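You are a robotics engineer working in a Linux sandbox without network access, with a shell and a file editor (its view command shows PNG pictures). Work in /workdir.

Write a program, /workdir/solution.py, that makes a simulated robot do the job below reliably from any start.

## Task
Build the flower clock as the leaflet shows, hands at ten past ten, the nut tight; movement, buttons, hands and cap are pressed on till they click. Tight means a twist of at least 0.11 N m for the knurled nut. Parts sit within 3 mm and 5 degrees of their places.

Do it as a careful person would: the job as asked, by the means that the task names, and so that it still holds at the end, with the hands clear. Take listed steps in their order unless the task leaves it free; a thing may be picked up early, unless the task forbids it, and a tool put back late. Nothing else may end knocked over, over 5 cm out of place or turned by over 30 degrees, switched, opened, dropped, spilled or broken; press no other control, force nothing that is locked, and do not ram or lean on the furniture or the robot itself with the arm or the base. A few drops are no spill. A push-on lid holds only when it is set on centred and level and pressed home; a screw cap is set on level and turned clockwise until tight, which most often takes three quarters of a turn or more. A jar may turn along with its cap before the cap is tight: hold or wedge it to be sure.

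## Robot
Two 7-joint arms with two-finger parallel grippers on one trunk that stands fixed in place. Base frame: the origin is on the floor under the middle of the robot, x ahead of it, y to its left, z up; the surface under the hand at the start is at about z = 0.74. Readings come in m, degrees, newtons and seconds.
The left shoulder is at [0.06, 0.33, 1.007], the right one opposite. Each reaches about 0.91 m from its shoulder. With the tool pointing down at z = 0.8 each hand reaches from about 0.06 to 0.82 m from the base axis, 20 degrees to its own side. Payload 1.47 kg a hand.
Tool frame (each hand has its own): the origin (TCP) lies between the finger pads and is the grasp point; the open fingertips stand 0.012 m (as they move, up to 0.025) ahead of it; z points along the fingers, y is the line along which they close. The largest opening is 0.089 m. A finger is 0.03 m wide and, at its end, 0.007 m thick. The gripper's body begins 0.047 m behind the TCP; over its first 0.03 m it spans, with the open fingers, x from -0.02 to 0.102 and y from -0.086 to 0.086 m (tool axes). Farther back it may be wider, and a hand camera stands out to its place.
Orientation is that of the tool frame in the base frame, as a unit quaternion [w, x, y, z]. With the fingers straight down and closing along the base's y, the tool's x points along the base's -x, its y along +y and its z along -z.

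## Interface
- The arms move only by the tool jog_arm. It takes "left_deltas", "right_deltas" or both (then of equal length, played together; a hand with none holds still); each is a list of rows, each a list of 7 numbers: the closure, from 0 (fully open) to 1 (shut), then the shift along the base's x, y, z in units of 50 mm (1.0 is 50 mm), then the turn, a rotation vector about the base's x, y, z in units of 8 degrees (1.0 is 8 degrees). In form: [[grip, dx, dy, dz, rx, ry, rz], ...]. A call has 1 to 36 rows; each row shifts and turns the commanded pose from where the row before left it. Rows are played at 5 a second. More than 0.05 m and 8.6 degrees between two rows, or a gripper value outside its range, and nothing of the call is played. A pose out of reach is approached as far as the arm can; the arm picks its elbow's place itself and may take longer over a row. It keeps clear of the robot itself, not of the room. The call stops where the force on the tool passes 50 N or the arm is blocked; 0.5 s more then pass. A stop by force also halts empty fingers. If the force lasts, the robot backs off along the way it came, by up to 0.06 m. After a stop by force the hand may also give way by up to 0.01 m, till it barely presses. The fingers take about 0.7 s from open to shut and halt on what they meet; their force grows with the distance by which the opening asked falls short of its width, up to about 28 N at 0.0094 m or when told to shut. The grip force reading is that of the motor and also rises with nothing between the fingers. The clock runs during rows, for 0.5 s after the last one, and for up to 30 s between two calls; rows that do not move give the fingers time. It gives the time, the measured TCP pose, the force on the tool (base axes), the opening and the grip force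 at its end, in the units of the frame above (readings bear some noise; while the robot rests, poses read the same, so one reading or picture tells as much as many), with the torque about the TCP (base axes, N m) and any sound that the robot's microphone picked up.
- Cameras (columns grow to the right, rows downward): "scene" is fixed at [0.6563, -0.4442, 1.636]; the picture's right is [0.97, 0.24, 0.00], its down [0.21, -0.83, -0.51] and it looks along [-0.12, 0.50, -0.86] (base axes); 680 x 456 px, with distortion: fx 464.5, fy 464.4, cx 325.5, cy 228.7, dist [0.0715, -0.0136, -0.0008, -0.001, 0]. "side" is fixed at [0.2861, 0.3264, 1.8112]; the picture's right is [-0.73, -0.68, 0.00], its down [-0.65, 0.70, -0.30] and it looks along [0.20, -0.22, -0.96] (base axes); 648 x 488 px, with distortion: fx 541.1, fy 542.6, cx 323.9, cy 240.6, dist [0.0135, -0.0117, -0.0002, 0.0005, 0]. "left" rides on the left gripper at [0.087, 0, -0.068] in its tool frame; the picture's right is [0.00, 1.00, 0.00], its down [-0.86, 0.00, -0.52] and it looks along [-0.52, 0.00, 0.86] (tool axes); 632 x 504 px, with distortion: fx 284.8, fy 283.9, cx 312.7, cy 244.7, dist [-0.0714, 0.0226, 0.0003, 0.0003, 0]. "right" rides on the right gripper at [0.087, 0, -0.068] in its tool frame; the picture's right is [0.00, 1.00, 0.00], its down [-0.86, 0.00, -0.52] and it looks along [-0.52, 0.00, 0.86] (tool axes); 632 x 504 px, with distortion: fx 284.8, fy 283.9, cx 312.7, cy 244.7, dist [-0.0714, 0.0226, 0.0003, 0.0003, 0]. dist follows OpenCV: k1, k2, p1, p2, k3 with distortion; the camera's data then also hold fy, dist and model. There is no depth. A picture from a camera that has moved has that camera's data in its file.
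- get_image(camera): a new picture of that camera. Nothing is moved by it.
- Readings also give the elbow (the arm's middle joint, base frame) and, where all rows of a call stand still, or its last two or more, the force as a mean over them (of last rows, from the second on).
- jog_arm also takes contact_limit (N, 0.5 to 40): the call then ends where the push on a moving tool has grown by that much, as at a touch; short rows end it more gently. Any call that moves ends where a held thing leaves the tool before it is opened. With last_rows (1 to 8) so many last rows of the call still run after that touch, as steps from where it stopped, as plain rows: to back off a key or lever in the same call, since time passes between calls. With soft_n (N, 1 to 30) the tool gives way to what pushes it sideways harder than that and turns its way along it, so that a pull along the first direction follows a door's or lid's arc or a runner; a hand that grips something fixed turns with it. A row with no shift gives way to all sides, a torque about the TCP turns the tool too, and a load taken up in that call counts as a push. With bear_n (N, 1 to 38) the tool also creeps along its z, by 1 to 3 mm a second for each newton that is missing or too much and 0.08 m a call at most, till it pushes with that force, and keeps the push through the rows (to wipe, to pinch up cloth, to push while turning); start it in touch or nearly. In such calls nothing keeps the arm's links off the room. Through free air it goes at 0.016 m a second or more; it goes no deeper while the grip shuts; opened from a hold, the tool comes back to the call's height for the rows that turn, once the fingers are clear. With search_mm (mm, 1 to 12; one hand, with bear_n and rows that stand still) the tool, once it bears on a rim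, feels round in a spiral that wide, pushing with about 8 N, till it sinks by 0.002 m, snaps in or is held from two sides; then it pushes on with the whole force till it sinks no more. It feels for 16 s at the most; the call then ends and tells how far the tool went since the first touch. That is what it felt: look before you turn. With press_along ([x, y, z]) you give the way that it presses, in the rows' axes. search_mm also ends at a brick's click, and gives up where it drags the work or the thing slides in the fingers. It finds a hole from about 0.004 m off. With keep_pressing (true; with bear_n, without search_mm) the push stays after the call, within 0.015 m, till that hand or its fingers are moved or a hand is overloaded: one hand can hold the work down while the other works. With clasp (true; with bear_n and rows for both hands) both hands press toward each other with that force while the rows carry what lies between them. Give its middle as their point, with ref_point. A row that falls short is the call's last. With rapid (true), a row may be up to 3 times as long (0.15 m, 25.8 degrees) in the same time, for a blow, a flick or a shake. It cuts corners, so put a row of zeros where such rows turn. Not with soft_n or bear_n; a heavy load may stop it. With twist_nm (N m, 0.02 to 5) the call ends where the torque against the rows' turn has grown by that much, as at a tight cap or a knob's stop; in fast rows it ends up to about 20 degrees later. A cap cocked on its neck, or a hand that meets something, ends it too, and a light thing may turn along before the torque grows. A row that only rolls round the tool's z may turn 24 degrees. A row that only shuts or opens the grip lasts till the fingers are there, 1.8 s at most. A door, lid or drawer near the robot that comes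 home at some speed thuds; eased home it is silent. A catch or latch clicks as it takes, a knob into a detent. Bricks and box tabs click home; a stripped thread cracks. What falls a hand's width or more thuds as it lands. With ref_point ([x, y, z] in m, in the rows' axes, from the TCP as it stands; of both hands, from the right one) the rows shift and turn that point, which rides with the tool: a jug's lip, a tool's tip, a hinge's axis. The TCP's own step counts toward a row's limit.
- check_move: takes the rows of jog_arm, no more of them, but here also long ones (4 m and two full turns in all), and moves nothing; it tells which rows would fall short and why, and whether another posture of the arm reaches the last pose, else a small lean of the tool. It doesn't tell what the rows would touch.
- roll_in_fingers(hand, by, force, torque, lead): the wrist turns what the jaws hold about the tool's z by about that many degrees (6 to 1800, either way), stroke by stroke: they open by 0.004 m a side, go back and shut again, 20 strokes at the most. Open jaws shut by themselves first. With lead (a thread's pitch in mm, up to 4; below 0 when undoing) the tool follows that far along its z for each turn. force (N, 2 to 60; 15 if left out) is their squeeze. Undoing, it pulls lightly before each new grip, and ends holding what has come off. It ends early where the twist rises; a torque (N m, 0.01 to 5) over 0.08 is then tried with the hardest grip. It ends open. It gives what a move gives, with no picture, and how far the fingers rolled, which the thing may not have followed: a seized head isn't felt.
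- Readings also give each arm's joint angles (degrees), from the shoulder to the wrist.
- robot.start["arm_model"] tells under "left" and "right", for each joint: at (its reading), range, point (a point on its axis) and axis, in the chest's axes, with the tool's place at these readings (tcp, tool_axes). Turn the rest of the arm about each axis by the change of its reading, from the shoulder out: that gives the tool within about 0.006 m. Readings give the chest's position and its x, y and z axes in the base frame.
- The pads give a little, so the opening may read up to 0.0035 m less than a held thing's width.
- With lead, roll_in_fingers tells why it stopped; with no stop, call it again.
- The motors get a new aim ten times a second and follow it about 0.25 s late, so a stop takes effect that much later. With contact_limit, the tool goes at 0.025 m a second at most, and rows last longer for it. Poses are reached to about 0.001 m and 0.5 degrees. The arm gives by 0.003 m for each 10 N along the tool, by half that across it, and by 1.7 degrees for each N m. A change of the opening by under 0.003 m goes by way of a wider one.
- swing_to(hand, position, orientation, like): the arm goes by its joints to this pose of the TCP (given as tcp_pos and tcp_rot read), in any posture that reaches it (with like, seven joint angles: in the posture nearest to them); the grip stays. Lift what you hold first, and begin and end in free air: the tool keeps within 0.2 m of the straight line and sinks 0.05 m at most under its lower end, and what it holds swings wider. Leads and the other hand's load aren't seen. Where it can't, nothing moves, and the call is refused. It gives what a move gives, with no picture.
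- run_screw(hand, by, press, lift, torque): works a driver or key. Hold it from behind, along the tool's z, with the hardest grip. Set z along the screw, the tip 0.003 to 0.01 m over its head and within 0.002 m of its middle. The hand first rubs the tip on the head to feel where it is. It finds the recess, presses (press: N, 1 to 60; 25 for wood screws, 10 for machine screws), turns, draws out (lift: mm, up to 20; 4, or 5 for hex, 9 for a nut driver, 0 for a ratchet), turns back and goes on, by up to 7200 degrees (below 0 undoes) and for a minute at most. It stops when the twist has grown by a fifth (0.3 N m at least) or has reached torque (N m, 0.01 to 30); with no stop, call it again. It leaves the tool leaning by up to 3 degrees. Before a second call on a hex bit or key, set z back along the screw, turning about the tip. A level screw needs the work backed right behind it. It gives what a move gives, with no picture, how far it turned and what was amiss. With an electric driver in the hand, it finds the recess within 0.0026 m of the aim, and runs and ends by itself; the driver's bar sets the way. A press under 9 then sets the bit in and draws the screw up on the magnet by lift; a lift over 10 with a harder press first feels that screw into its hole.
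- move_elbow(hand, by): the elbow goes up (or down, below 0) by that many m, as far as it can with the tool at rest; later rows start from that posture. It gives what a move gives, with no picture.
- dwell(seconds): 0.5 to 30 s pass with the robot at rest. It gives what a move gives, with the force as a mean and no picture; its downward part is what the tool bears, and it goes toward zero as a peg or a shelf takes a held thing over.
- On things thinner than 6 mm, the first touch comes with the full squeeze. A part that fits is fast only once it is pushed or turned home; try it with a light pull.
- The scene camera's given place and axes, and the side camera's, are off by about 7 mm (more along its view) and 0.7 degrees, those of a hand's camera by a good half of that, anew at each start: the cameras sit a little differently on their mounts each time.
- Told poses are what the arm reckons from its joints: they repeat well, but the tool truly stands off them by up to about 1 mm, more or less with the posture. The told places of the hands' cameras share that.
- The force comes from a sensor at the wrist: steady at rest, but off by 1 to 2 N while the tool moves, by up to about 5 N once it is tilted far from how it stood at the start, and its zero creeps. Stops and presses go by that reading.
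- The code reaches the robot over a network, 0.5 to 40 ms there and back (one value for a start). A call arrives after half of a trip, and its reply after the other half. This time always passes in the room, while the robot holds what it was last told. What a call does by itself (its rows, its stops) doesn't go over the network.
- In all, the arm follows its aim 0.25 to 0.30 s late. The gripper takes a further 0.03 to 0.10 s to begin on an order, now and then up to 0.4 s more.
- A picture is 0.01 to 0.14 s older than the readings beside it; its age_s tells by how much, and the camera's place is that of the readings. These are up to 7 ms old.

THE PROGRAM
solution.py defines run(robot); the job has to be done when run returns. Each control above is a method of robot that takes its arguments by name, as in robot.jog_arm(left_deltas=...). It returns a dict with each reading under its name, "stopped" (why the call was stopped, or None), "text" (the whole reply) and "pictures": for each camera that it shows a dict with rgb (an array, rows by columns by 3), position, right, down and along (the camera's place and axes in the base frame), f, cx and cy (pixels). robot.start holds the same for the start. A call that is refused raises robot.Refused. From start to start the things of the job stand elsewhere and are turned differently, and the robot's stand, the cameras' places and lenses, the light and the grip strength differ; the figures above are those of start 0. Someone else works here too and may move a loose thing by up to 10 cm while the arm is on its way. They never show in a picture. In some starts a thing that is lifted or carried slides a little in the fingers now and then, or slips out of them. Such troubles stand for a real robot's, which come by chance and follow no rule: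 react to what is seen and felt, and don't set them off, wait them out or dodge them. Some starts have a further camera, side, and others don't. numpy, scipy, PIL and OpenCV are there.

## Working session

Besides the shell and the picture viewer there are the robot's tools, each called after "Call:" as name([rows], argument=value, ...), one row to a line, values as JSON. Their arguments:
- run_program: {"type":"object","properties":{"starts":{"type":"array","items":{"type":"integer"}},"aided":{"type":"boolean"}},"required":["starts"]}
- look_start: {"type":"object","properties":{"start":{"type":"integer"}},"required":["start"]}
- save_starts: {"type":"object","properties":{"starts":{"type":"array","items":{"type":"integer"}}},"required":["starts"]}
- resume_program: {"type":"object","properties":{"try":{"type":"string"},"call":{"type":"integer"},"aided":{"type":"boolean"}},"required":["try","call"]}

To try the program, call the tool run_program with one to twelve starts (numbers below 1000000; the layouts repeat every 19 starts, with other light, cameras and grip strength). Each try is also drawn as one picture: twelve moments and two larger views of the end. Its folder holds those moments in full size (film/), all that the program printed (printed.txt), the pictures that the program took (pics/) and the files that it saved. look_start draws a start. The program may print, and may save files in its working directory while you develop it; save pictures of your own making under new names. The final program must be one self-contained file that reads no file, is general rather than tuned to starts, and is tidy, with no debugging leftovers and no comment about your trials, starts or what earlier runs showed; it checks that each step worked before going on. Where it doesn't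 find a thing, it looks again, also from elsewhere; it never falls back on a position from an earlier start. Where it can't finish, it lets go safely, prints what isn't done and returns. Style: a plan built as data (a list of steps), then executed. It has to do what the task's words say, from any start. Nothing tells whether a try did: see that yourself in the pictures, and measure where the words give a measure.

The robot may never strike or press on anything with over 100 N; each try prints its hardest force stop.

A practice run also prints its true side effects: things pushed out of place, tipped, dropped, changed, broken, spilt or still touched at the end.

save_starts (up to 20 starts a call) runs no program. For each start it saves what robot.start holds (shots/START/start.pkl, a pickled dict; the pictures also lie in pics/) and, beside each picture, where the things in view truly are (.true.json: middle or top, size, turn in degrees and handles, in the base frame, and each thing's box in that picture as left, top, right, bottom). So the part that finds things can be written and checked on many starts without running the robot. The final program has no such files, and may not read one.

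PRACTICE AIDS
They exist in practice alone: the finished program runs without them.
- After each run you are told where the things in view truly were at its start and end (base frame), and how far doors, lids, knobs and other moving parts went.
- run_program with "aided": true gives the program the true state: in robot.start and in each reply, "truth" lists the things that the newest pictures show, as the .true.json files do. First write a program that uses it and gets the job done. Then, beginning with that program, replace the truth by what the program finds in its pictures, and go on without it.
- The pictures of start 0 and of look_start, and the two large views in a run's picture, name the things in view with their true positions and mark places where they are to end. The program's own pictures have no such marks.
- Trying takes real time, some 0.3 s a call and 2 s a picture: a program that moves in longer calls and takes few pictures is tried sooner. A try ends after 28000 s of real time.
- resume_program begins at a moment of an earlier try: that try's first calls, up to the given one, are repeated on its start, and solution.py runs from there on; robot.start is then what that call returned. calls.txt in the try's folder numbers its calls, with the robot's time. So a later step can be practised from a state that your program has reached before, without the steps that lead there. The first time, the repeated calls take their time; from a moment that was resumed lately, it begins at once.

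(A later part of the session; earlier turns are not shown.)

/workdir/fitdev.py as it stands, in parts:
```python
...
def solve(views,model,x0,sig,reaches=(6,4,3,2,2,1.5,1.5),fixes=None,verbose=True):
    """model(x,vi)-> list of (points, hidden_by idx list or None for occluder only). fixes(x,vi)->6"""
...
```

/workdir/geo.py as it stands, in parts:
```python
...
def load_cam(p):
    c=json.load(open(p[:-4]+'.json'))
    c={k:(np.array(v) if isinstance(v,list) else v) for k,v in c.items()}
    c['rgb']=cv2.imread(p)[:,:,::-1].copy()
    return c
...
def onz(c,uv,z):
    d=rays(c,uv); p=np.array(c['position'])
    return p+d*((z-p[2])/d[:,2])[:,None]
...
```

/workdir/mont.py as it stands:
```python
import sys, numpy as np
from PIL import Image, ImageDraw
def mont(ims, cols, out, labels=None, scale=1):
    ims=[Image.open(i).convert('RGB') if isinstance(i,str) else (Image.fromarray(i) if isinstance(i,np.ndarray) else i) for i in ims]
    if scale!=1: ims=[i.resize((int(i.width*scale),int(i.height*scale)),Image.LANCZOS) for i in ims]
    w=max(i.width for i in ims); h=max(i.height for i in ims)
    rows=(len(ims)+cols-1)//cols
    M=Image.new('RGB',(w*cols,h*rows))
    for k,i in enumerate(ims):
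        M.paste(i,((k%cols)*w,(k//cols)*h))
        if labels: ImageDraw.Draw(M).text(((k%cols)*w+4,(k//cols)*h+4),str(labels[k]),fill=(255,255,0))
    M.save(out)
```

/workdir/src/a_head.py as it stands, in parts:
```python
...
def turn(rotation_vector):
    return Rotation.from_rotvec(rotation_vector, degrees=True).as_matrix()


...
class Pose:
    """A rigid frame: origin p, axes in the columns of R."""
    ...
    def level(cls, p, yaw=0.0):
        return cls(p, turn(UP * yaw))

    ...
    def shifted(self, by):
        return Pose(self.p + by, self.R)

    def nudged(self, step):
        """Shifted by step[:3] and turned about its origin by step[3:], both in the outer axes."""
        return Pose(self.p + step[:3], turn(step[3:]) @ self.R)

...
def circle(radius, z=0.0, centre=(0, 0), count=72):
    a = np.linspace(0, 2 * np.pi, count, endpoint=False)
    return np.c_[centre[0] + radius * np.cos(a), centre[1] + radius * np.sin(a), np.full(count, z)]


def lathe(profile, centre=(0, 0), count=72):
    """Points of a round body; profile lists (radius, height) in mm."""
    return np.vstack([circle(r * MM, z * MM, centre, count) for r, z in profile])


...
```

View /workdir/v/m.png

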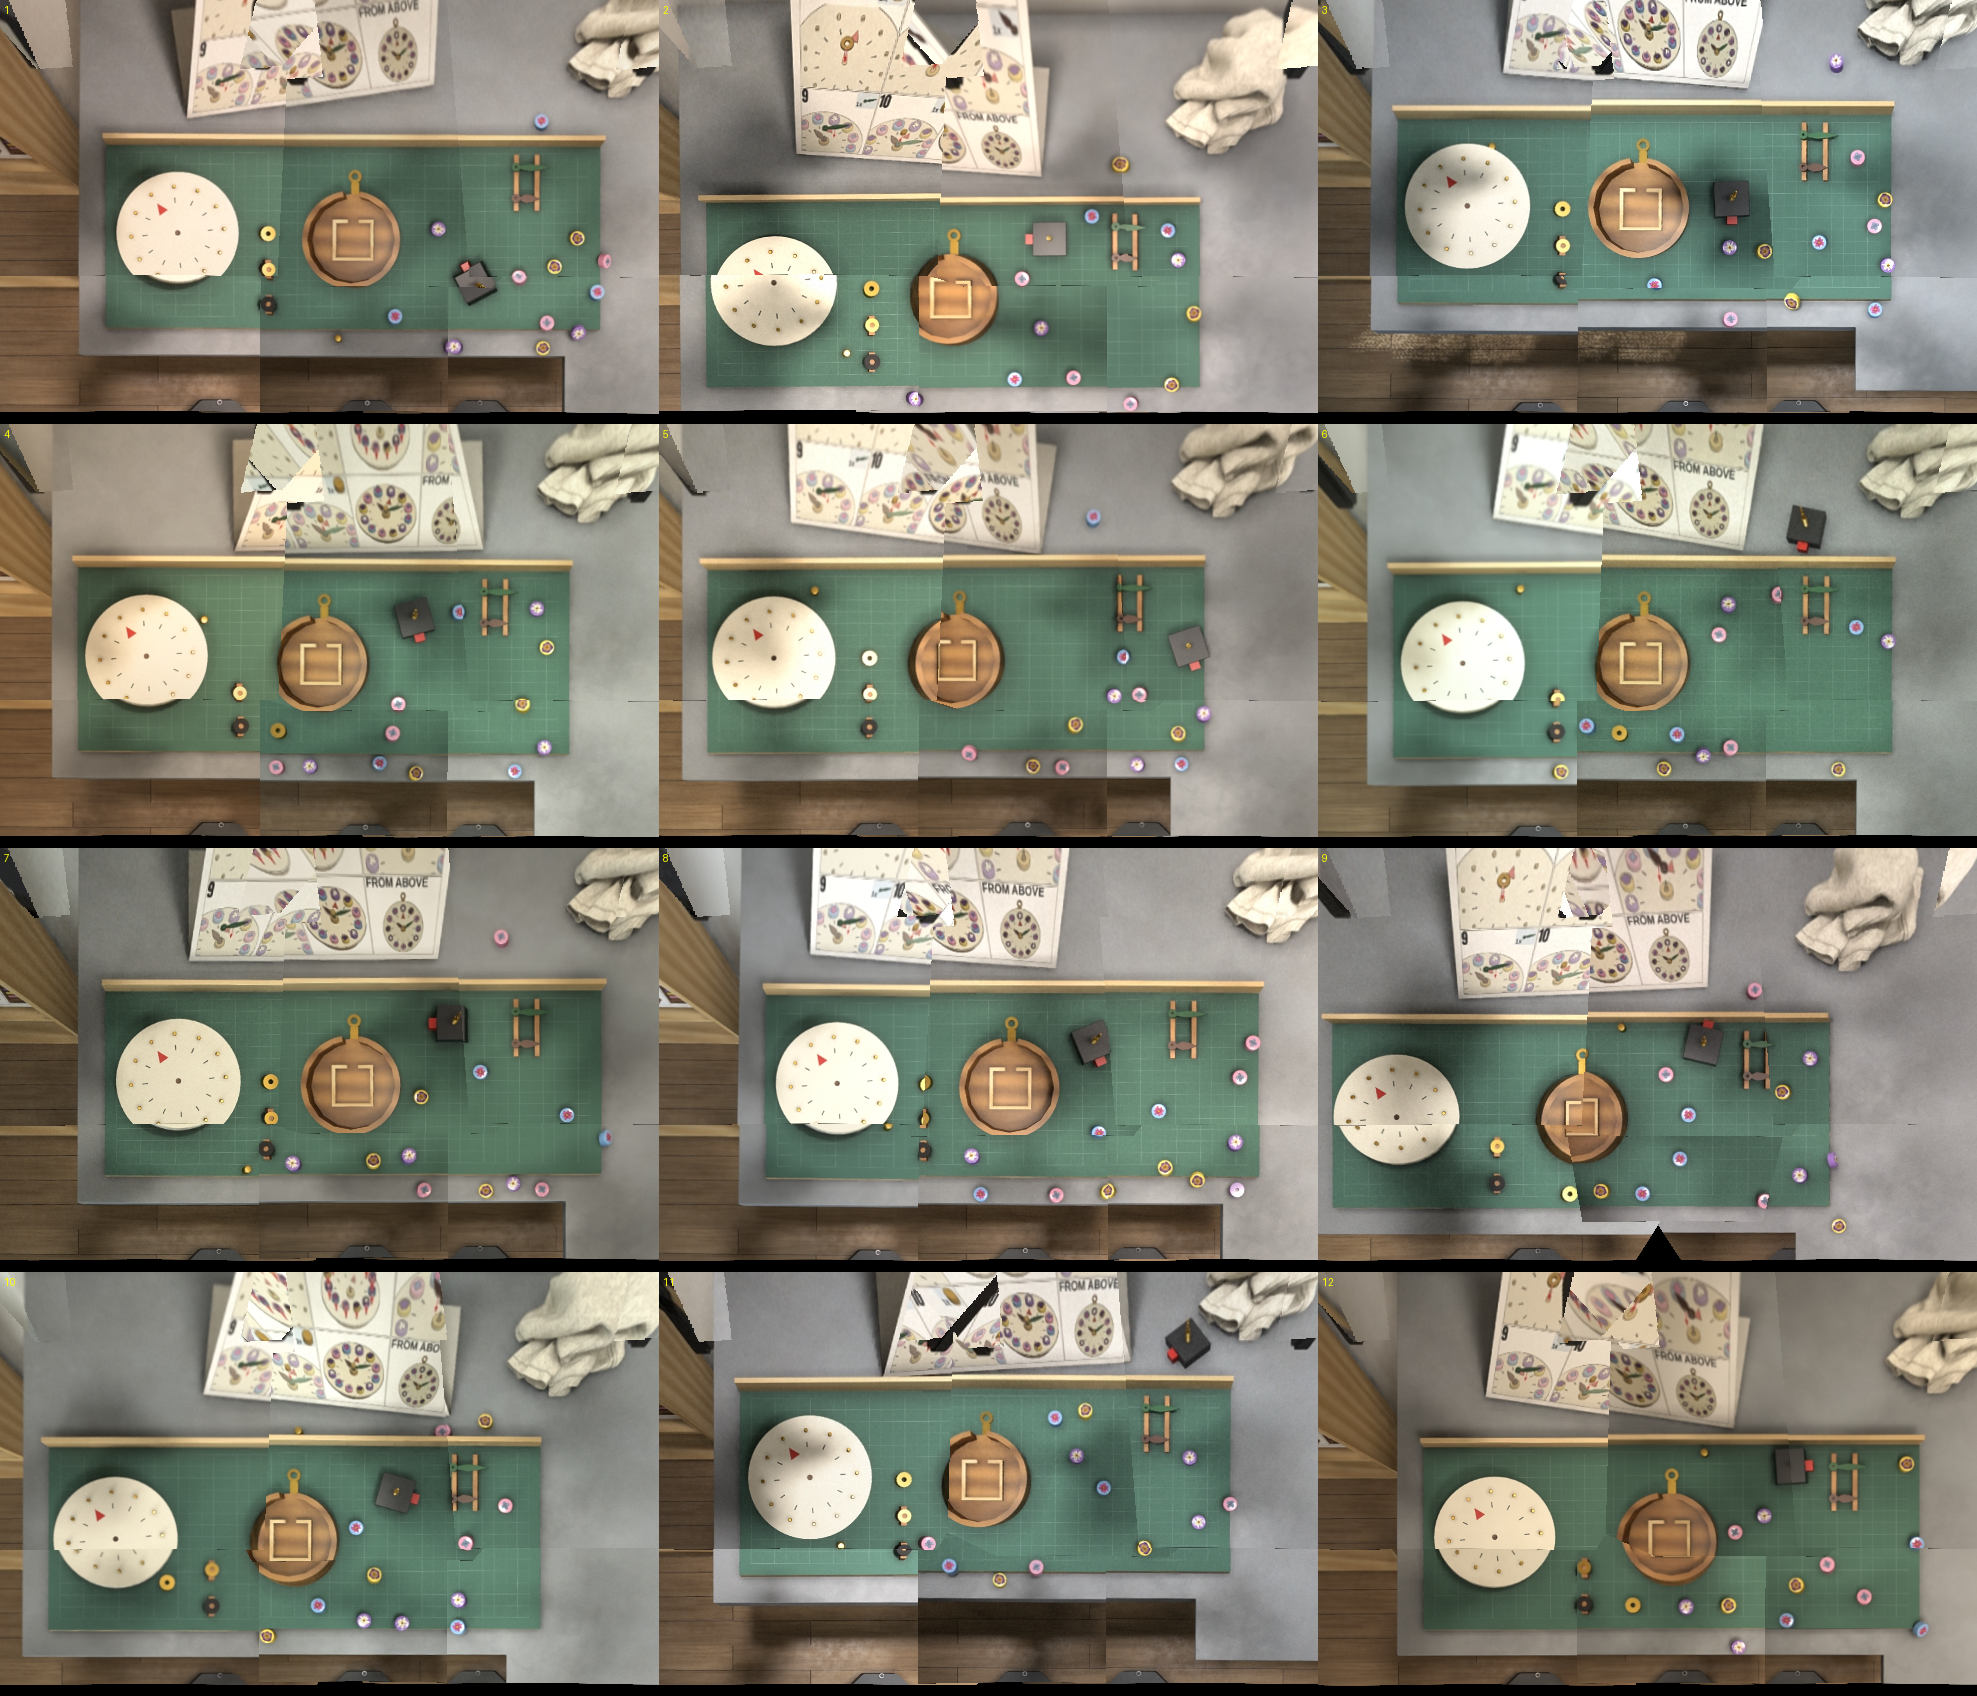

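```bash
cd /workdir
cat > src/b_view.py <<'E'


# ---------------------------------------------------------------- pictures

class View:
    """One picture with the pose of its camera, and a mask of what is hidden in it."""

    def __init__(self, picture, correction=Pose()):
        self.rgb = np.ascontiguousarray(picture["rgb"])
        u, _, vt = np.linalg.svd(np.array([picture["right"], picture["down"], picture["along"]]).T)
        self.told = Pose(picture["position"], u @ vt)
        self.camera = self.told * correction
        self.focal = np.array([picture["f"], picture.get("fy", picture["f"])])
        self.centre = np.array([picture["cx"], picture["cy"]])
        self.distortion = np.array(picture.get("dist", np.zeros(5)), float)
        self.smooth = cv2.GaussianBlur(self.rgb.astype(np.float32), (0, 0), 0.7)
        self.hidden = np.zeros(self.rgb.shape[:2], np.uint8)

    def project(self, points):
        """Pixels of points; those behind the camera or far to its side land outside the picture."""
        q = (np.asarray(points, float) - self.camera.p) @ self.camera.R
        depth = np.maximum(q[..., 2], 1e-3)
        x, y = q[..., 0] / depth, q[..., 1] / depth
        k1, k2, p1, p2, k3 = self.distortion
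        r = np.minimum(x * x + y * y, 3.0)
        k = 1 + r * (k1 + r * (k2 + r * k3))
        bent = [x * k + 2 * p1 * x * y + p2 * (r + 2 * x * x), y * k + p1 * (r + 2 * y * y) + 2 * p2 * x * y]
        return np.clip(np.stack(bent, -1), -20, 20) * self.focal + self.centre

    def on_plane(self, pixel, z):
        """The point at height z that a pixel shows."""
        plain = (np.array(pixel, float).reshape(1, 1, 2) - self.centre) / self.focal
        ray = self.camera.R @ np.append(cv2.undistortPoints(plain, np.eye(3), self.distortion), 1.0)
        return self.camera.p + ray * (z - self.camera.p[2]) / ray[2]

    def shows(self, pixels, hidden=None):
        """Which of the pixels lie inside the picture and are not hidden."""
        hidden = self.hidden if hidden is None else hidden
        column, row = np.moveaxis(np.round(pixels).astype(int), -1, 0)
        inside = (column > 3) & (row > 3) & (column < hidden.shape[1] - 4) & (row < hidden.shape[0] - 4)
        return inside & (hidden[row * inside, column * inside] == 0)

    def cover(self, mask, solid, margin):
        """Marks in mask what a convex solid hides, widened by margin pixels."""
        hull = cv2.convexHull(np.round(self.project(solid) * 8).astype(np.int32))
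        cv2.fillConvexPoly(mask, hull, 1, shift=3)
        cv2.polylines(mask, [hull], True, 1, 2 * margin + 1, shift=3)

    def outline(self, solids, behind=()):
        """Points on the visible outlines of convex solids (listed from front to back), their pixels
        and the outward normals there. The solids of behind's owner stand in front of them all."""
        hidden = self.hidden.copy()
        for solid in behind:
            self.cover(hidden, solid, 2)
        found = [(np.zeros((0, 3)), np.zeros((0, 2)), np.zeros((0, 2)))]
        for solid in solids:
            q = (solid - self.camera.p) @ self.camera.R
            if q[:, 2].min() < 0.02:
                continue
            plain = (q[:, :2] / q[:, 2:] * self.focal).astype(np.float32)
            a = cv2.convexHull(plain, returnPoints=False).ravel()
            b = np.roll(a, -1)
            lengths = np.maximum(np.linalg.norm(plain[b] - plain[a], axis=1), 1e-6)
            ends = np.cumsum(lengths)
            count = int(np.clip(ends[-1] / 2, 8, 300))
            along = (np.arange(count) + 0.5) * ends[-1] / count
            k = np.minimum(np.searchsorted(ends, along), len(a) - 1)
            side = solid[b[k]] - solid[a[k]]
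            points = solid[b[k]] - side * ((ends[k] - along) / lengths[k])[:, None]
            pixels = self.project(points)
            tangents = self.project(points + 0.01 * side) - pixels
            normals = tangents[:, ::-1] * [1, -1] / np.maximum(np.linalg.norm(tangents, axis=1), 1e-9)[:, None]
            seen = self.shows(pixels, hidden)
            found.append((points[seen], pixels[seen], normals[seen]))
            self.cover(hidden, solid, 1)
        return [np.vstack(column) for column in zip(*found)]

    def edges(self, pixels, normals, reach):
        """Along each normal: the distance to the likeliest edge, its contrast, and whether it gets brighter."""
        t = np.arange(-reach - 1.5, reach + 1.6, 0.5)
        profile = sample(self.smooth, pixels[:, None] + normals[:, None] * t[:, None], cv2.INTER_CUBIC)
        change = profile[:, 2:] - profile[:, :-2]
        slope, t = np.linalg.norm(change, axis=2), t[1:-1]
        peak = (slope[:, 1:-1] >= slope[:, :-2]) & (slope[:, 1:-1] >= slope[:, 2:])
        merit = peak * np.sqrt(slope[:, 1:-1]) * np.exp(-(t[1:-1] / reach) ** 2)
        i, k = np.arange(len(pixels)), merit.argmax(1) + 1
        before, top, after = slope[i, k - 1], slope[i, k], slope[i, k + 1]
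        distance = t[k] + np.clip(0.25 * (before - after) / np.minimum(before - 2 * top + after, -1e-6), -0.5, 0.5)
        return distance, top * (merit.max(1) > 0), np.sign(change[i, k].sum(1))

    def best_shift(self, pixels, normals, radius):
        """The shift of an outline, up to radius pixels, that lays most of it on edges; and how much (0 to 1)."""
        if not hasattr(self, "gradient"):
            shade = np.log(self.smooth + 25)
            self.gradient = np.dstack([cv2.Sobel(shade, cv2.CV_32F, dx, 1 - dx) / 8 for dx in (1, 0)])
        every = slice(None, None, 1 + len(pixels) // 160)
        pixels, normals = pixels[every], normals[every].astype(np.float32)
        steps = np.arange(-radius, radius + 1)
        shifts = np.stack(np.meshgrid(steps, steps), -1).reshape(-1, 2)
        moved = np.clip(np.round(pixels).astype(int) + shifts[:, None], 0, np.array(self.hidden.shape[::-1]) - 1)
        g = self.gradient[moved[..., 1], moved[..., 0]]
        across = np.linalg.norm(g[..., :3] * normals[:, :1] + g[..., 3:] * normals[:, 1:], axis=2)
        along = np.linalg.norm(g[..., :3] * normals[:, 1:] - g[..., 3:] * normals[:, :1], axis=2)
        excess = np.maximum(across - 1.5 * along, 0)
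        score = (excess / (excess + 0.06)).mean(1)
        best = np.argmax(score * (1 - 0.1 * (shifts ** 2).sum(1) / max(radius, 1) ** 2))
        return shifts[best], float(score[best])


def sample(image, pixels, how=cv2.INTER_LINEAR):
    pixels = np.asarray(pixels, np.float32)
    return cv2.remap(image, pixels[..., 0], pixels[..., 1], how, borderMode=cv2.BORDER_REPLICATE)


class Fit:
    """The pose at which a shape's outlines lie on the edges of the views, near a guess.

    spread gives the guess's doubt: three lengths and three angles along the given axes.
    support is the share of the visible outline that found an edge, count its number of points.
    """

    def __init__(self, views, shape, guess, spread, axes=np.eye(3), behind=(), reaches=(4, 3, 2, 2, 1.5)):
        scale = np.zeros((7, 7))
        scale[:3, :3], scale[3:6, 3:6], scale[6, 6] = axes * spread[:3], axes * spread[3:], 0.3
        state = np.zeros(7)
        self.pose, self.support, self.count, self.covariance = guess, 0.0, 0, scale[:6] @ scale[:6].T
        for reach in reaches:
            rows, misses, weights = self.measure(views, [self.pose(solid) for solid in shape], behind, reach)
            if len(misses) < 8:
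                self.support = 0.0
                return
            slope = rows @ scale
            misses = misses + slope[:, :6] @ state[:6]
            for _ in range(5):
                w = weights / (1 + ((misses - slope @ state) / (0.25 * reach)) ** 2) / 0.6 ** 2
                normal = slope.T @ (slope * w[:, None]) + np.eye(7)
                state = np.linalg.solve(normal, slope.T @ (w * misses))
            self.pose = guess.nudged((scale @ state)[:6])
            self.support = float(np.mean((np.abs(misses - slope @ state) < 0.8) & (weights > 0.2)))
            self.count = len(misses)
            self.covariance = scale[:6] @ np.linalg.solve(normal, scale[:6].T)
            self.bloom = state[6] * 0.3

    def measure(self, views, solids, behind, reach):
        """For each outline point: how a shift, a turn and the bloom of bright areas move it across
        the outline, how far the edge lies from it, and how much that edge counts."""
        rows, misses, weights = [np.zeros((0, 7))], [np.zeros(0)], [np.zeros(0)]
        for view in views:
            points, pixels, normals = view.outline(solids, behind)
            if len(points) == 0:
                continue
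            distance, contrast, brighter = view.edges(pixels, normals, reach)
            shift = np.stack([((view.project(points + 1e-5 * e) - pixels) * normals).sum(1) / 1e-5
                              for e in np.eye(3)], 1)
            rows.append(np.c_[shift, np.radians(np.cross(points - self.pose.p, shift)), -brighter])
            misses.append(distance)
            weights.append(np.clip((contrast - 2) / 12, 0, 1))
        return np.vstack(rows), np.concatenate(misses), np.concatenate(weights)


def roughly(view, shape, guesses, radius, behind=()):
    """Of the guesses, each shifted level by up to radius pixels, the one that lies best on edges."""
    best, best_score = guesses[0], 0.0
    for guess in guesses:
        points, pixels, normals = view.outline([guess(solid) for solid in shape], behind)
        if len(points) < 8:
            continue
        shift, score = view.best_shift(pixels, normals, radius)
        if score > best_score:
            middle = points.mean(0)
            moved = view.on_plane(view.project(middle) + shift, middle[2])
            best, best_score = guess.shifted(moved - middle), score
    return best, best_score
E
cat > lab.py <<'E'
"""dev helpers on top of the src modules"""
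import sys,glob,json,pickle,time,os
sys.path.insert(0,'/workdir')
for _f in sorted(glob.glob('/workdir/src/[a-y]_*.py')): exec(compile(open(_f).read(),_f,'exec'))
from geo import load_cam
from mont import mont
np.set_printoptions(precision=4,suppress=True,linewidth=200)
def fixpose(f): return Pose(f[:3],turn(f[3:]))
def pics14(s): return sorted(x for x in glob.glob(f'/workdir/runs/014_start{s}/pics/*.png') if '/000_' not in x)
def truth(s): 
    T={}
    for f in glob.glob(f'/workdir/shots/{s}/pics/*.true.json'):
        for t in json.load(open(f))['things']: T[(t['name'],tuple(t['centre']))]=t
    return list(T.values())
def dial_xy(s): return np.array([t for t in truth(s) if 'dial' in t['name']][0]['centre'][:2])
def draw(v,solids,size=500,pad=10,behind=(),box=None):
    P,uv,n=v.outline(solids,behind)
    if len(uv)==0: return np.zeros((50,50,3),np.uint8)
    lo=np.maximum(uv.min(0)-pad,0).astype(int); hi=np.minimum(uv.max(0)+pad,v.rgb.shape[1::-1]).astype(int)
    if box is not None: lo,hi=np.array(box[:2]),np.array(box[2:])
    k=size/max(hi-lo)
    im=cv2.resize(v.rgb[lo[1]:hi[1],lo[0]:hi[0]],None,fx=k,fy=k,interpolation=cv2.INTER_CUBIC)
    if im.mean()<90: im=(255*(im/255.)**.6).astype(np.uint8)
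    for p in uv: cv2.circle(im,tuple(((p-lo+.5)*k-.5).round().astype(int).tolist()),1 if k>3 else 0,(255,0,0),-1)
    return im
def ortho(v,pose,z,half,res,c=(0,0)):
    n=int(2*half/res); g=(np.arange(n)-(n-1)/2)*res
    X=c[0]-g[:,None]+0*g[None]; Y=c[1]-g[None]+0*g[:,None]
    return sample(v.rgb,v.project(pose(np.dstack([X,Y,np.full_like(X,z)]))),cv2.INTER_CUBIC)
def grid(im,half,res,step=.01,c=(0,0)):
    im=im.copy(); n=im.shape[0]
    for k in np.arange(-20,21):
        for ax in (0,1):
            i=int(round((n-1)/2-(k*step-c[ax])/res))
            if 0<=i<n:
                if ax==0: im[i,::4]=(255,0,0) if k==0 else (0,0,255)
                else: im[::4,i]=(255,0,0) if k==0 else (0,0,255)
    return im
E
python3 - <<'E'
from lab import *
tl=[(s,t['name'][:8],t['centre'],t['tilt']) for s in range(19) for t in truth(s) if t['tilt']]
print(tl)
print([(t['name'],t['size'],t['foot_top_z']) for t in truth(0)][:6])
E
```

```text
[(1, 'pink flo', [0.557, -0.407, 0.751], 39), (1, 'purple f', [0.437, -0.361, 0.751], 37), (3, 'yellow f', [0.486, -0.184, 0.752], 48), (5, 'pink flo', [0.436, 0.101, 0.751], 42), (6, 'purple f', [0.436, -0.029, 0.751], 39), (8, 'yellow f', [0.436, -0.295, 0.751], 36), (8, 'purple f', [0.42, -0.362, 0.745], 180), (9, 'purple f', [0.469, -0.256, 0.752], 74), (12, 'blue flo', [0.391, -0.401, 0.752], 41), (14, 'pink flo', [0.334, -0.28, 0.75], 31), (14, 'yellow f', [0.335, 0.049, 0.751], 34), (18, 'yellow f', [0.436, -0.108, 0.751], 36)]
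[('rubber washer', [0.026, 0.026, 0.002], [0.757, 0.759]), ('brass washer', [0.022, 0.022, 0.002], [0.757, 0.759]), ('clock dial', [0.19, 0.19, 0.017], [0.766, 0.783]), ('clock movement', [0.056, 0.068, 0.05], [0.749, 0.799]), ('knurled nut', [0.025, 0.025, 0.008], [0.749, 0.757]), ('purple flower button', [0.024, 0.024, 0.01], [0.749, 0.759])]
```

```bash
cd /workdir
python3 - <<'E'
from lab import *
ims=[]
for s,p in ((8,(.42,-.362,.745)),(9,(.469,-.256,.752)),(3,(.486,-.184,.752)),(1,(.557,-.407,.751))):
    for i in (1,14):
        v=View(load_cam(pics14(s)[i])); c=v.project(np.array(p)).astype(int)
        c=np.clip(c,25,[606,478])
        ims.append(cv2.resize(v.rgb[c[1]-25:c[1]+25,c[0]-25:c[0]+25],(250,250),interpolation=cv2.INTER_CUBIC))
from PIL import Image
mont(ims,8,'v/a.png')
f=fixpose(np.load('v/x4.npy')[:6])
v=View(load_cam('runs/013_start0/pics/341_right.png'),f)
a=grid(ortho(v,Pose.level((.5422,.1232,0),-14.5),.7805,.1,.0002),.1,.0002)
v=View(load_cam(pics14(6)[12]))
b=grid(ortho(v,Pose.level((.592,.07,0),0),.7625,.125,.00025,(.02,0)),.125,.00025,c=(.02,0))
mont([a,b],2,'v/b.png')
A=Image.open('v/a.png');B=Image.open('v/b.png');M=Image.new('RGB',(2000,1250));M.paste(A,(0,0));M.paste(B,(0,250));M.save('v/m.png')
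E
```

```text
(no output)
```

View /workdir/v/m.png

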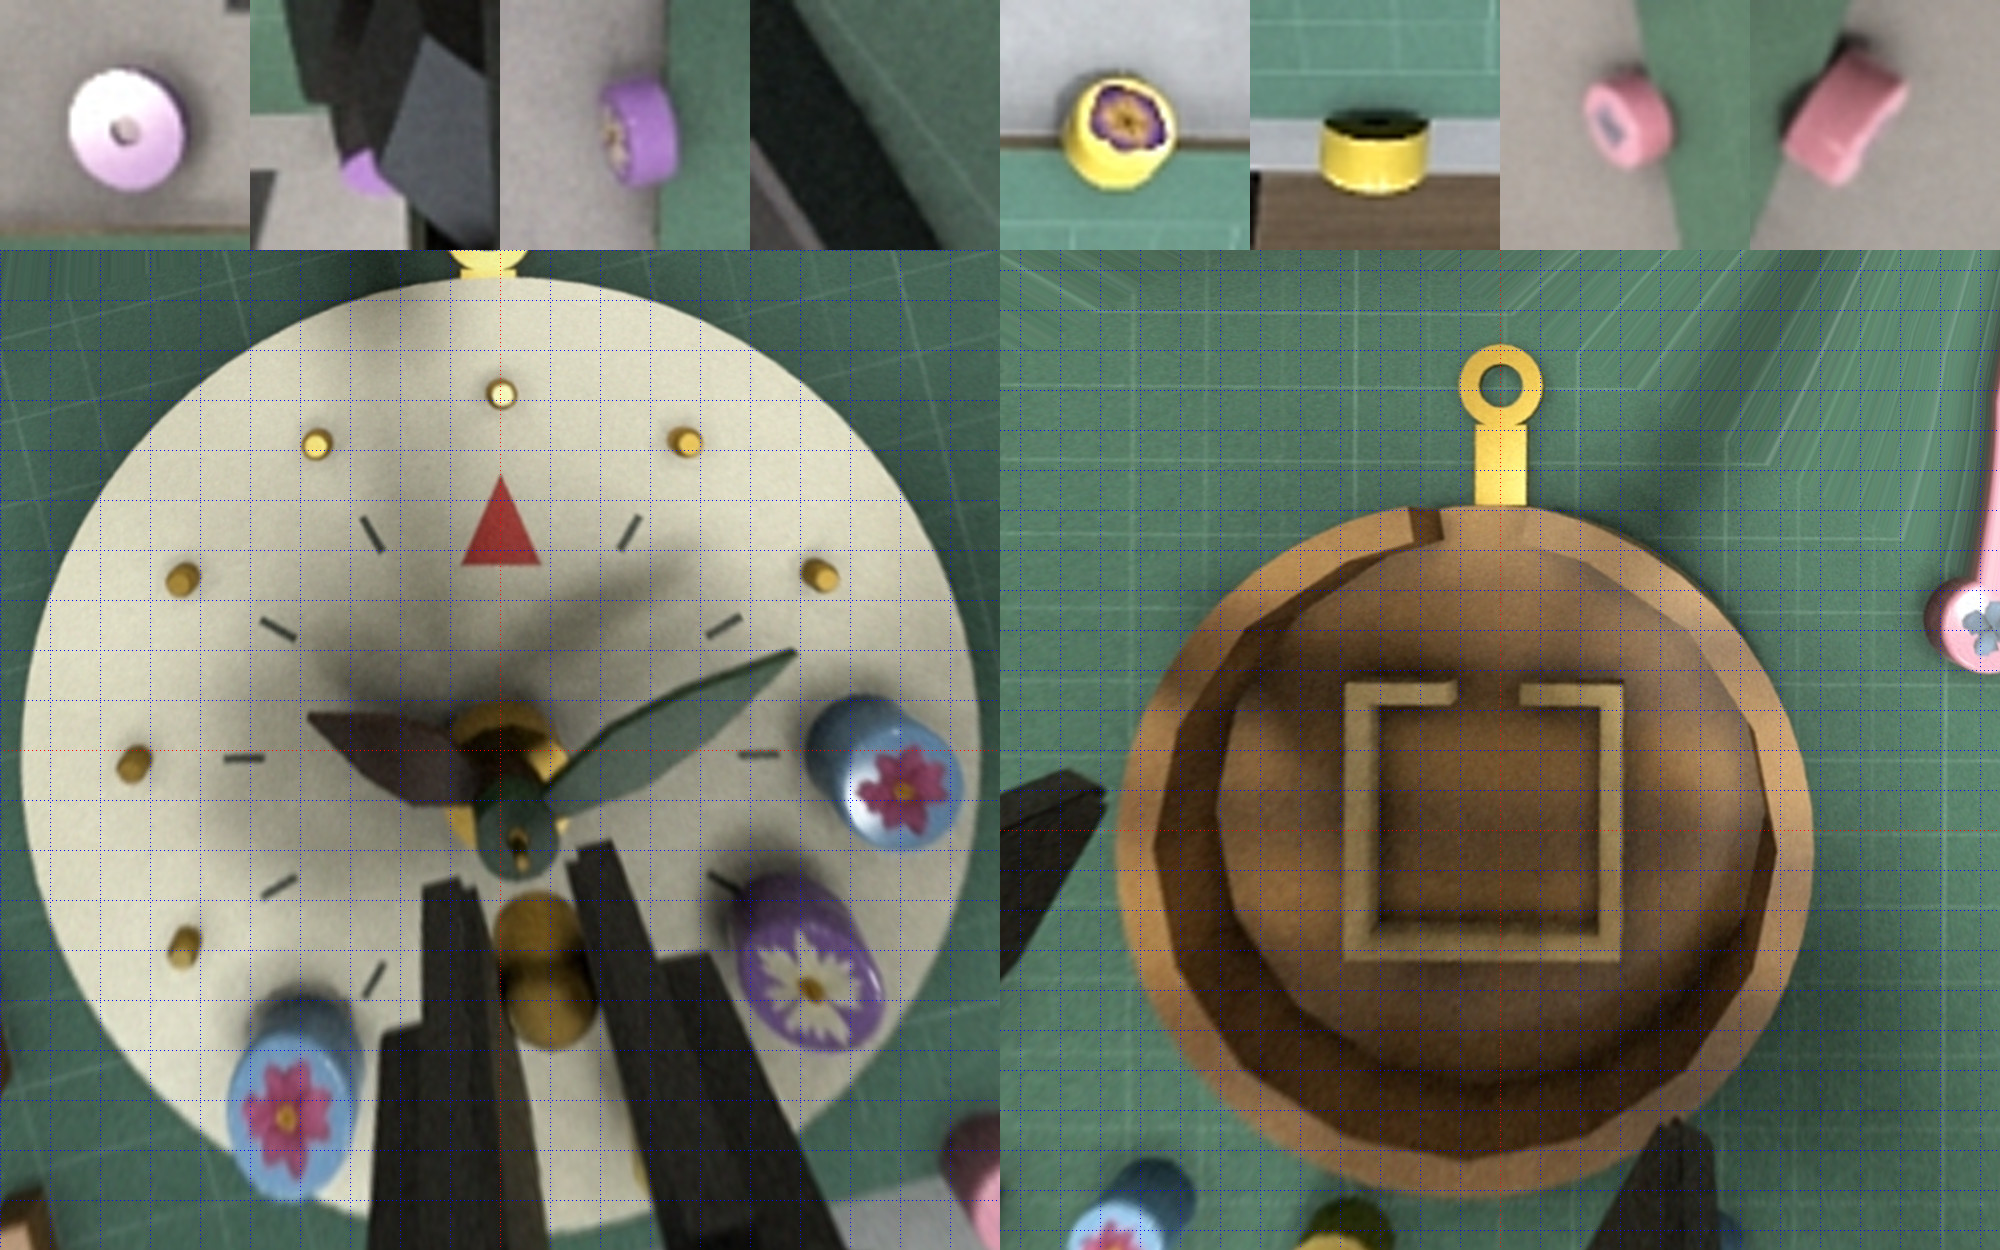

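```bash
cd /workdir; cat > dims.py <<'E'
"""joint refinement of shape sizes and per-view poses (dev)"""
from lab import *
def samples(v,solids,behind=()):
    # outline points as (solid index, a, b, w) so that they follow the sizes
    P,uv,n=v.outline(solids,behind); out=[]
    A=[];B=[];off=0
    for s in solids:
        q=(s-v.camera.p)@v.camera.R; a=cv2.convexHull((q[:,:2]/q[:,2:]*284).astype(np.float32),returnPoints=False).ravel()
        A.append(a+off);B.append(np.roll(a,-1)+off); off+=len(s)
    A=np.concatenate(A);B=np.concatenate(B); S=np.vstack(solids); d=S[B]-S[A]
    w=np.clip(((P[:,None]-S[A])*d).sum(2)/np.maximum((d*d).sum(1),1e-16),0,1)
    k=np.linalg.norm(S[A]+w[...,None]*d-P[:,None],axis=2).argmin(1)
    return A[k],B[k],w[np.arange(len(P)),k][:,None],uv,n
def refine(groups,shape,d0,sig,spread,reaches=(3,2,2,1.5,1.5),behind=None):
    """groups: list of (views,pose)"""
    names=list(d0); d=np.array([d0[k] for k in names],float); s=np.array([sig.get(k,0) for k in names]); free=np.nonzero(s)[0]
    poses=[g[1] for g in groups]; G=len(groups); d00=d.copy(); tot=np.zeros((G,7)); sp=np.r_[spread,.3]
    for reach in reaches:
        Js=[];R=[];W=[]
        base=shape(**dict(zip(names,d)))
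        pert=[np.vstack(shape(**dict(zip(names,d+np.eye(len(d))[k]*.01)))) for k in free]
        for gi,(views,_) in enumerate(groups):
            for v in views:
                a,b,w,uv,n=samples(v,[poses[gi](x) for x in base],behind(gi) if behind else ())
                dist,con,br=v.edges(uv,n,reach)
                at=lambda S:S[a]*(1-w)+S[b]*w
                S0=at(np.vstack(base)); f=lambda P:((v.project(P)-uv)*n).sum(1); f0=f(poses[gi](S0))
                J=np.zeros((len(uv),len(free)+7*G))
                for i,p in enumerate(pert): J[:,i]=(f(poses[gi](at(p)))-f0)/.01*s[free[i]]
                for i in range(6): J[:,len(free)+7*gi+i]=(f(poses[gi].nudged(np.eye(6)[i]*sp[i]*1e-3)(S0))-f0)/1e-3
                J[:,len(free)+7*gi+6]=-br*.3
                Js.append(J);R.append(dist);W.append(np.clip((con-2)/12,0,1))
        J=np.vstack(Js);R=np.concatenate(R);W=np.concatenate(W)
        tot[:,6]=0; x0=np.r_[(d-d00)[free]/s[free],tot.ravel()]; R=R+J@x0; x=x0
        for it in range(6):
            w=W/(1+((R-J@x)/(.25*reach))**2)/.36; H=J.T@(J*w[:,None])+np.eye(len(x)); x=np.linalg.solve(H,J.T@(w*R))
        d[free]=d00[free]+x[:len(free)]*s[free]; tot=x[len(free):].reshape(G,7).copy()
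        poses=[g[1].nudged((t*sp)[:6]) for g,t in zip(groups,tot)]
    sd=np.sqrt(np.diag(np.linalg.inv(H)))[:len(free)]*s[free]
    print('med',np.median(abs(R-J@x)).round(3),'bloom',(tot[:,6]*.3).round(2)); print(', '.join(f'{names[k]}={d[k]:.2f}±{e:.2f}' for k,e in zip(free,sd)))
    return dict(zip(names,d)),poses
def oldmask(v):
    m=np.zeros_like(v.hidden)
    for poly in ([(215,280),(165,282),(140,340),(80,400),(0,440),(0,504),(140,504),(215,370)],[(455,280),(400,282),(400,360),(450,470),(480,504),(632,504),(632,450),(530,380)]):
        cv2.fillPoly(m,[np.array(poly)],1)
    m[455:]=1; v.hidden=m; return v
E
cat > t9.py <<'E'
from dims import *
def dial(R=95,t=6.6,t0=47.5,t1=55.5,tw=.8,a0=38,a1=56,aw=8,pc=72,pr=3,p1=2.4,p2=3.7,pt=2.2,hr=4.2,dz=0):
    S=[]
    for k in range(12): S.append(Pose.level((0,0,0),30*k)(lathe([(pr,0),(pr,p1),(pt,p2)],(pc*MM,0),16)))
    for k in range(1,12): S.append(Pose.level((0,0,0),30*k)(box((t0,t1),(-tw,tw),(dz,))))
    S.append(np.array([(a0,-aw,dz),(a0,aw,dz),(a1,0,dz)])*MM)
    S.append(lathe([(hr,0)],count=24)); S.append(lathe([(R,0),(R,-t)],count=144))
    return S
import inspect
d0={k:p.default for k,p in inspect.signature(dial).parameters.items()}
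groups=[]
for s in range(1,13):
    D=dial_xy(s); row=[]
    for i,yaw in ((4,0),(6,90),(8,180)):
        if s==9: continue
        v=oldmask(View(load_cam(pics14(s)[i]))); t=time.time()
        g,sc=roughly(v,dial(),[Pose.level((*D,z),35) for z in (.772,.777,.782,.787)],25)
        t1=time.time()
        f=Fit([v],dial(),g,[.005]*3+[1,1,2],reaches=(8,6,4,3,2,1.5))
        row.append(f'{sc:.2f} {f.support:.2f} b{f.bloom:.2f} sat{np.mean(v.rgb.min(2)>250):.2f} t{f.pose.tilt:.2f} y{f.pose.yaw:.2f}')
        if abs(f.bloom)<.12 and f.support>.85 and i>4: groups.append(([v],f.pose))
    print(s,' | '.join(row),round(t1-t,2),round(time.time()-t1,2))
print(len(groups))
d,poses=refine(groups[:10],dial,d0,dict(t=1,t0=1,t1=1,tw=.3,a0=1,a1=1,aw=1,pc=1,pr=.5,p1=1,p2=1,pt=1,hr=.5,dz=.5),[.002]*3+[1]*3)
mont([draw(groups[0][0][0],[poses[0](x) for x in dial(**d)],1300)],1,'v/m.png')
E
python3 t9.py
```

```text
1 0.72 0.98 b-0.04 sat0.00 t0.43 y34.85 | 0.63 0.97 b-0.02 sat0.00 t0.44 y34.81 | 0.61 0.97 b-0.01 sat0.00 t0.40 y34.80 0.17 0.04
2 0.72 0.98 b-0.08 sat0.00 t0.26 y35.40 | 0.53 0.97 b-0.10 sat0.00 t0.08 y35.38 | 0.63 0.98 b-0.07 sat0.05 t0.10 y35.38 0.17 0.04
3 0.69 0.98 b-0.04 sat0.00 t0.68 y34.62 | 0.66 0.96 b-0.03 sat0.00 t0.68 y34.59 | 0.50 0.97 b-0.05 sat0.00 t0.59 y34.63 0.17 0.05
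4 0.69 0.98 b-0.05 sat0.00 t0.50 y34.67 | 0.73 0.98 b-0.02 sat0.00 t0.40 y34.68 | 0.73 0.97 b-0.04 sat0.00 t0.35 y34.66 0.18 0.05
5 0.74 0.98 b-0.01 sat0.00 t0.22 y35.21 | 0.72 0.96 b0.04 sat0.04 t0.31 y35.16 | 0.72 0.97 b0.01 sat0.03 t0.30 y35.15 0.19 0.05
6 0.65 0.97 b-0.02 sat0.00 t0.35 y35.16 | 0.53 0.96 b0.07 sat0.12 t0.50 y35.13 | 0.48 0.95 b-0.01 sat0.00 t0.65 y35.10 0.19 0.05
7 0.69 0.98 b-0.09 sat0.00 t0.26 y34.84 | 0.60 0.97 b-0.07 sat0.00 t0.39 y34.84 | 0.61 0.97 b-0.10 sat0.00 t0.64 y34.81 0.19 0.05
8 0.72 0.98 b-0.05 sat0.00 t0.54 y34.35 | 0.67 0.97 b0.00 sat0.00 t0.50 y34.35 | 0.71 0.97 b-0.02 sat0.00 t0.41 y34.35 0.19 0.05
9  0.19 0.05
10 0.67 0.96 b-0.05 sat0.00 t0.23 y34.84 | 0.63 0.94 b0.03 sat0.00 t0.29 y34.84 | 0.65 0.95 b0.01 sat0.00 t0.35 y34.83 0.2 0.05
11 0.68 0.99 b-0.06 sat0.00 t0.40 y35.06 | 0.57 0.97 b-0.06 sat0.00 t0.25 y35.05 | 0.53 0.97 b-0.06 sat0.00 t0.22 y35.03 0.18 0.05
12 0.77 0.98 b-0.08 sat0.00 t0.31 y35.08 | 0.50 0.97 b-0.08 sat0.00 t0.29 y35.05 | 0.46 0.98 b-0.07 sat0.00 t0.27 y35.05 0.18 0.05
22
med 0.091 bloom [ 0.01 -0.01 -0.09 -0.08 -0.01 -0.04 -0.01 -0.04  0.06  0.03]
t=6.60±1.00, t0=46.98±0.04, t1=55.01±0.05, tw=0.83±0.03, a0=38.02±0.04, a1=55.99±0.12, aw=8.02±0.06, pc=71.98±0.02, pr=2.98±0.02, p1=2.77±0.06, p2=3.65±0.58, pt=2.01±0.69, hr=4.13±0.04, dz=-0.06±0.03
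```

```bash
cd /workdir; cat > t9.py <<'E'
from dims import *
import inspect
def case(R=78,h=25,ri=70,fo=33.8,fi=28.4,fz=13.5,g=8.85,hx=109,ho=10,hi=5.3,hz=6,ht=3,sw=6.3,n=13.2):
    return [box((fi,fo),(-g,g),(fz,)),box((-fi,fi),(-fi,fi),(fz,)),box((-fo,fo),(-fo,fo),(fz,)),
      box((ri-4,R-1.5),(-n,n),(h,)),lathe([(ri,h)],count=16),lathe([(R,0),(R,h)],count=144),
      lathe([(hi,hz)],(hx*MM,0),24),lathe([(ho,hz),(ho,hz-ht)],(hx*MM,0),36),box((R,hx-ho),(-sw,sw),(hz,))]
d0={k:p.default for k,p in inspect.signature(case).parameters.items()}
groups=[]
for s in range(1,13):
    D=dial_xy(s)-[.01,.3]; row=[]
    for i in (10,11,12):
        if s==9: continue
        v=oldmask(View(load_cam(pics14(s)[i]))); t=time.time()
        g,sc=roughly(v,case(),[Pose.level((*D,z),0) for z in (.742,.747,.752,.757)],25)
        f=Fit([v],case(),g,[.005]*3+[1,1,2],reaches=(8,6,4,3,2,1.5))
        row.append(f'{sc:.2f} {f.support:.2f} b{f.bloom:.2f} t{f.pose.tilt:.2f} y{f.pose.yaw:.2f}')
        if s in (1,3,4,6,7,8): groups.append(([v],f.pose))
    print(s,' | '.join(row))
d,poses=refine(groups,case,d0,dict(h=1,ri=1,fo=1,fi=1,fz=1,g=1,hx=3,ho=1,hi=1,hz=4,ht=2,sw=1,n=1),[.002]*3+[1]*3,reaches=(6,5,4,3,2,2,1.5,1.5))
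mont([draw(groups[k][0][0],[poses[k](x) for x in case(**d)],900) for k in (1,5)],2,'v/m.png')
E
python3 t9.py
```

```text
1 0.69 0.83 b0.13 t0.16 y-0.12 | 0.68 0.82 b0.13 t0.19 y0.22 | 0.65 0.76 b0.19 t0.03 y-0.43
2 0.69 0.84 b0.19 t0.23 y0.45 | 0.61 0.81 b0.17 t0.21 y0.72 | 0.65 0.76 b0.20 t0.30 y0.05
3 0.72 0.86 b0.01 t0.23 y-0.13 | 0.69 0.82 b-0.00 t0.31 y0.20 | 0.57 0.75 b0.07 t0.19 y-0.49
4 0.66 0.84 b0.15 t0.19 y-0.22 | 0.62 0.81 b0.15 t0.17 y0.08 | 0.56 0.73 b0.18 t0.02 y-0.56
5 0.59 0.86 b0.19 t0.59 y-0.02 | 0.51 0.82 b0.18 t0.69 y0.27 | 0.56 0.76 b0.20 t0.65 y-0.50
6 0.68 0.86 b0.11 t0.08 y-0.30 | 0.68 0.82 b0.12 t0.29 y0.03 | 0.60 0.77 b0.18 t0.33 y-0.59
7 0.71 0.85 b0.07 t0.45 y0.32 | 0.66 0.82 b0.07 t0.31 y0.64 | 0.67 0.75 b0.11 t0.27 y-0.04
8 0.66 0.85 b0.08 t0.23 y-0.40 | 0.60 0.82 b0.07 t0.66 y-0.01 | 0.55 0.75 b0.13 t0.54 y-0.57
9 
10 0.70 0.86 b0.13 t0.50 y-0.15 | 0.69 0.83 b0.13 t0.21 y0.15 | 0.60 0.77 b0.15 t0.64 y-0.54
11 0.65 0.94 b0.05 t0.15 y-0.68 | 0.65 0.94 b0.06 t0.14 y-0.70 | 0.55 0.75 b0.14 t0.10 y-0.63
12 0.66 0.88 b0.14 t0.11 y0.03 | 0.66 0.89 b0.14 t0.12 y0.04 | 0.57 0.76 b0.21 t0.42 y-0.22
med 0.151 bloom [0.17 0.19 0.24 0.05 0.05 0.11 0.19 0.2  0.24 0.15 0.18 0.22 0.11 0.12 0.15 0.13 0.12 0.19]
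h=24.29±0.30, ri=70.08±0.02, fo=33.85±0.01, fi=28.65±0.02, fz=12.67±0.30, g=8.96±0.04, hx=110.16±0.03, ho=10.94±0.02, hi=5.97±0.02, hz=1.07±0.31, ht=-0.17±0.06, sw=6.68±0.02, n=12.94±0.04
```

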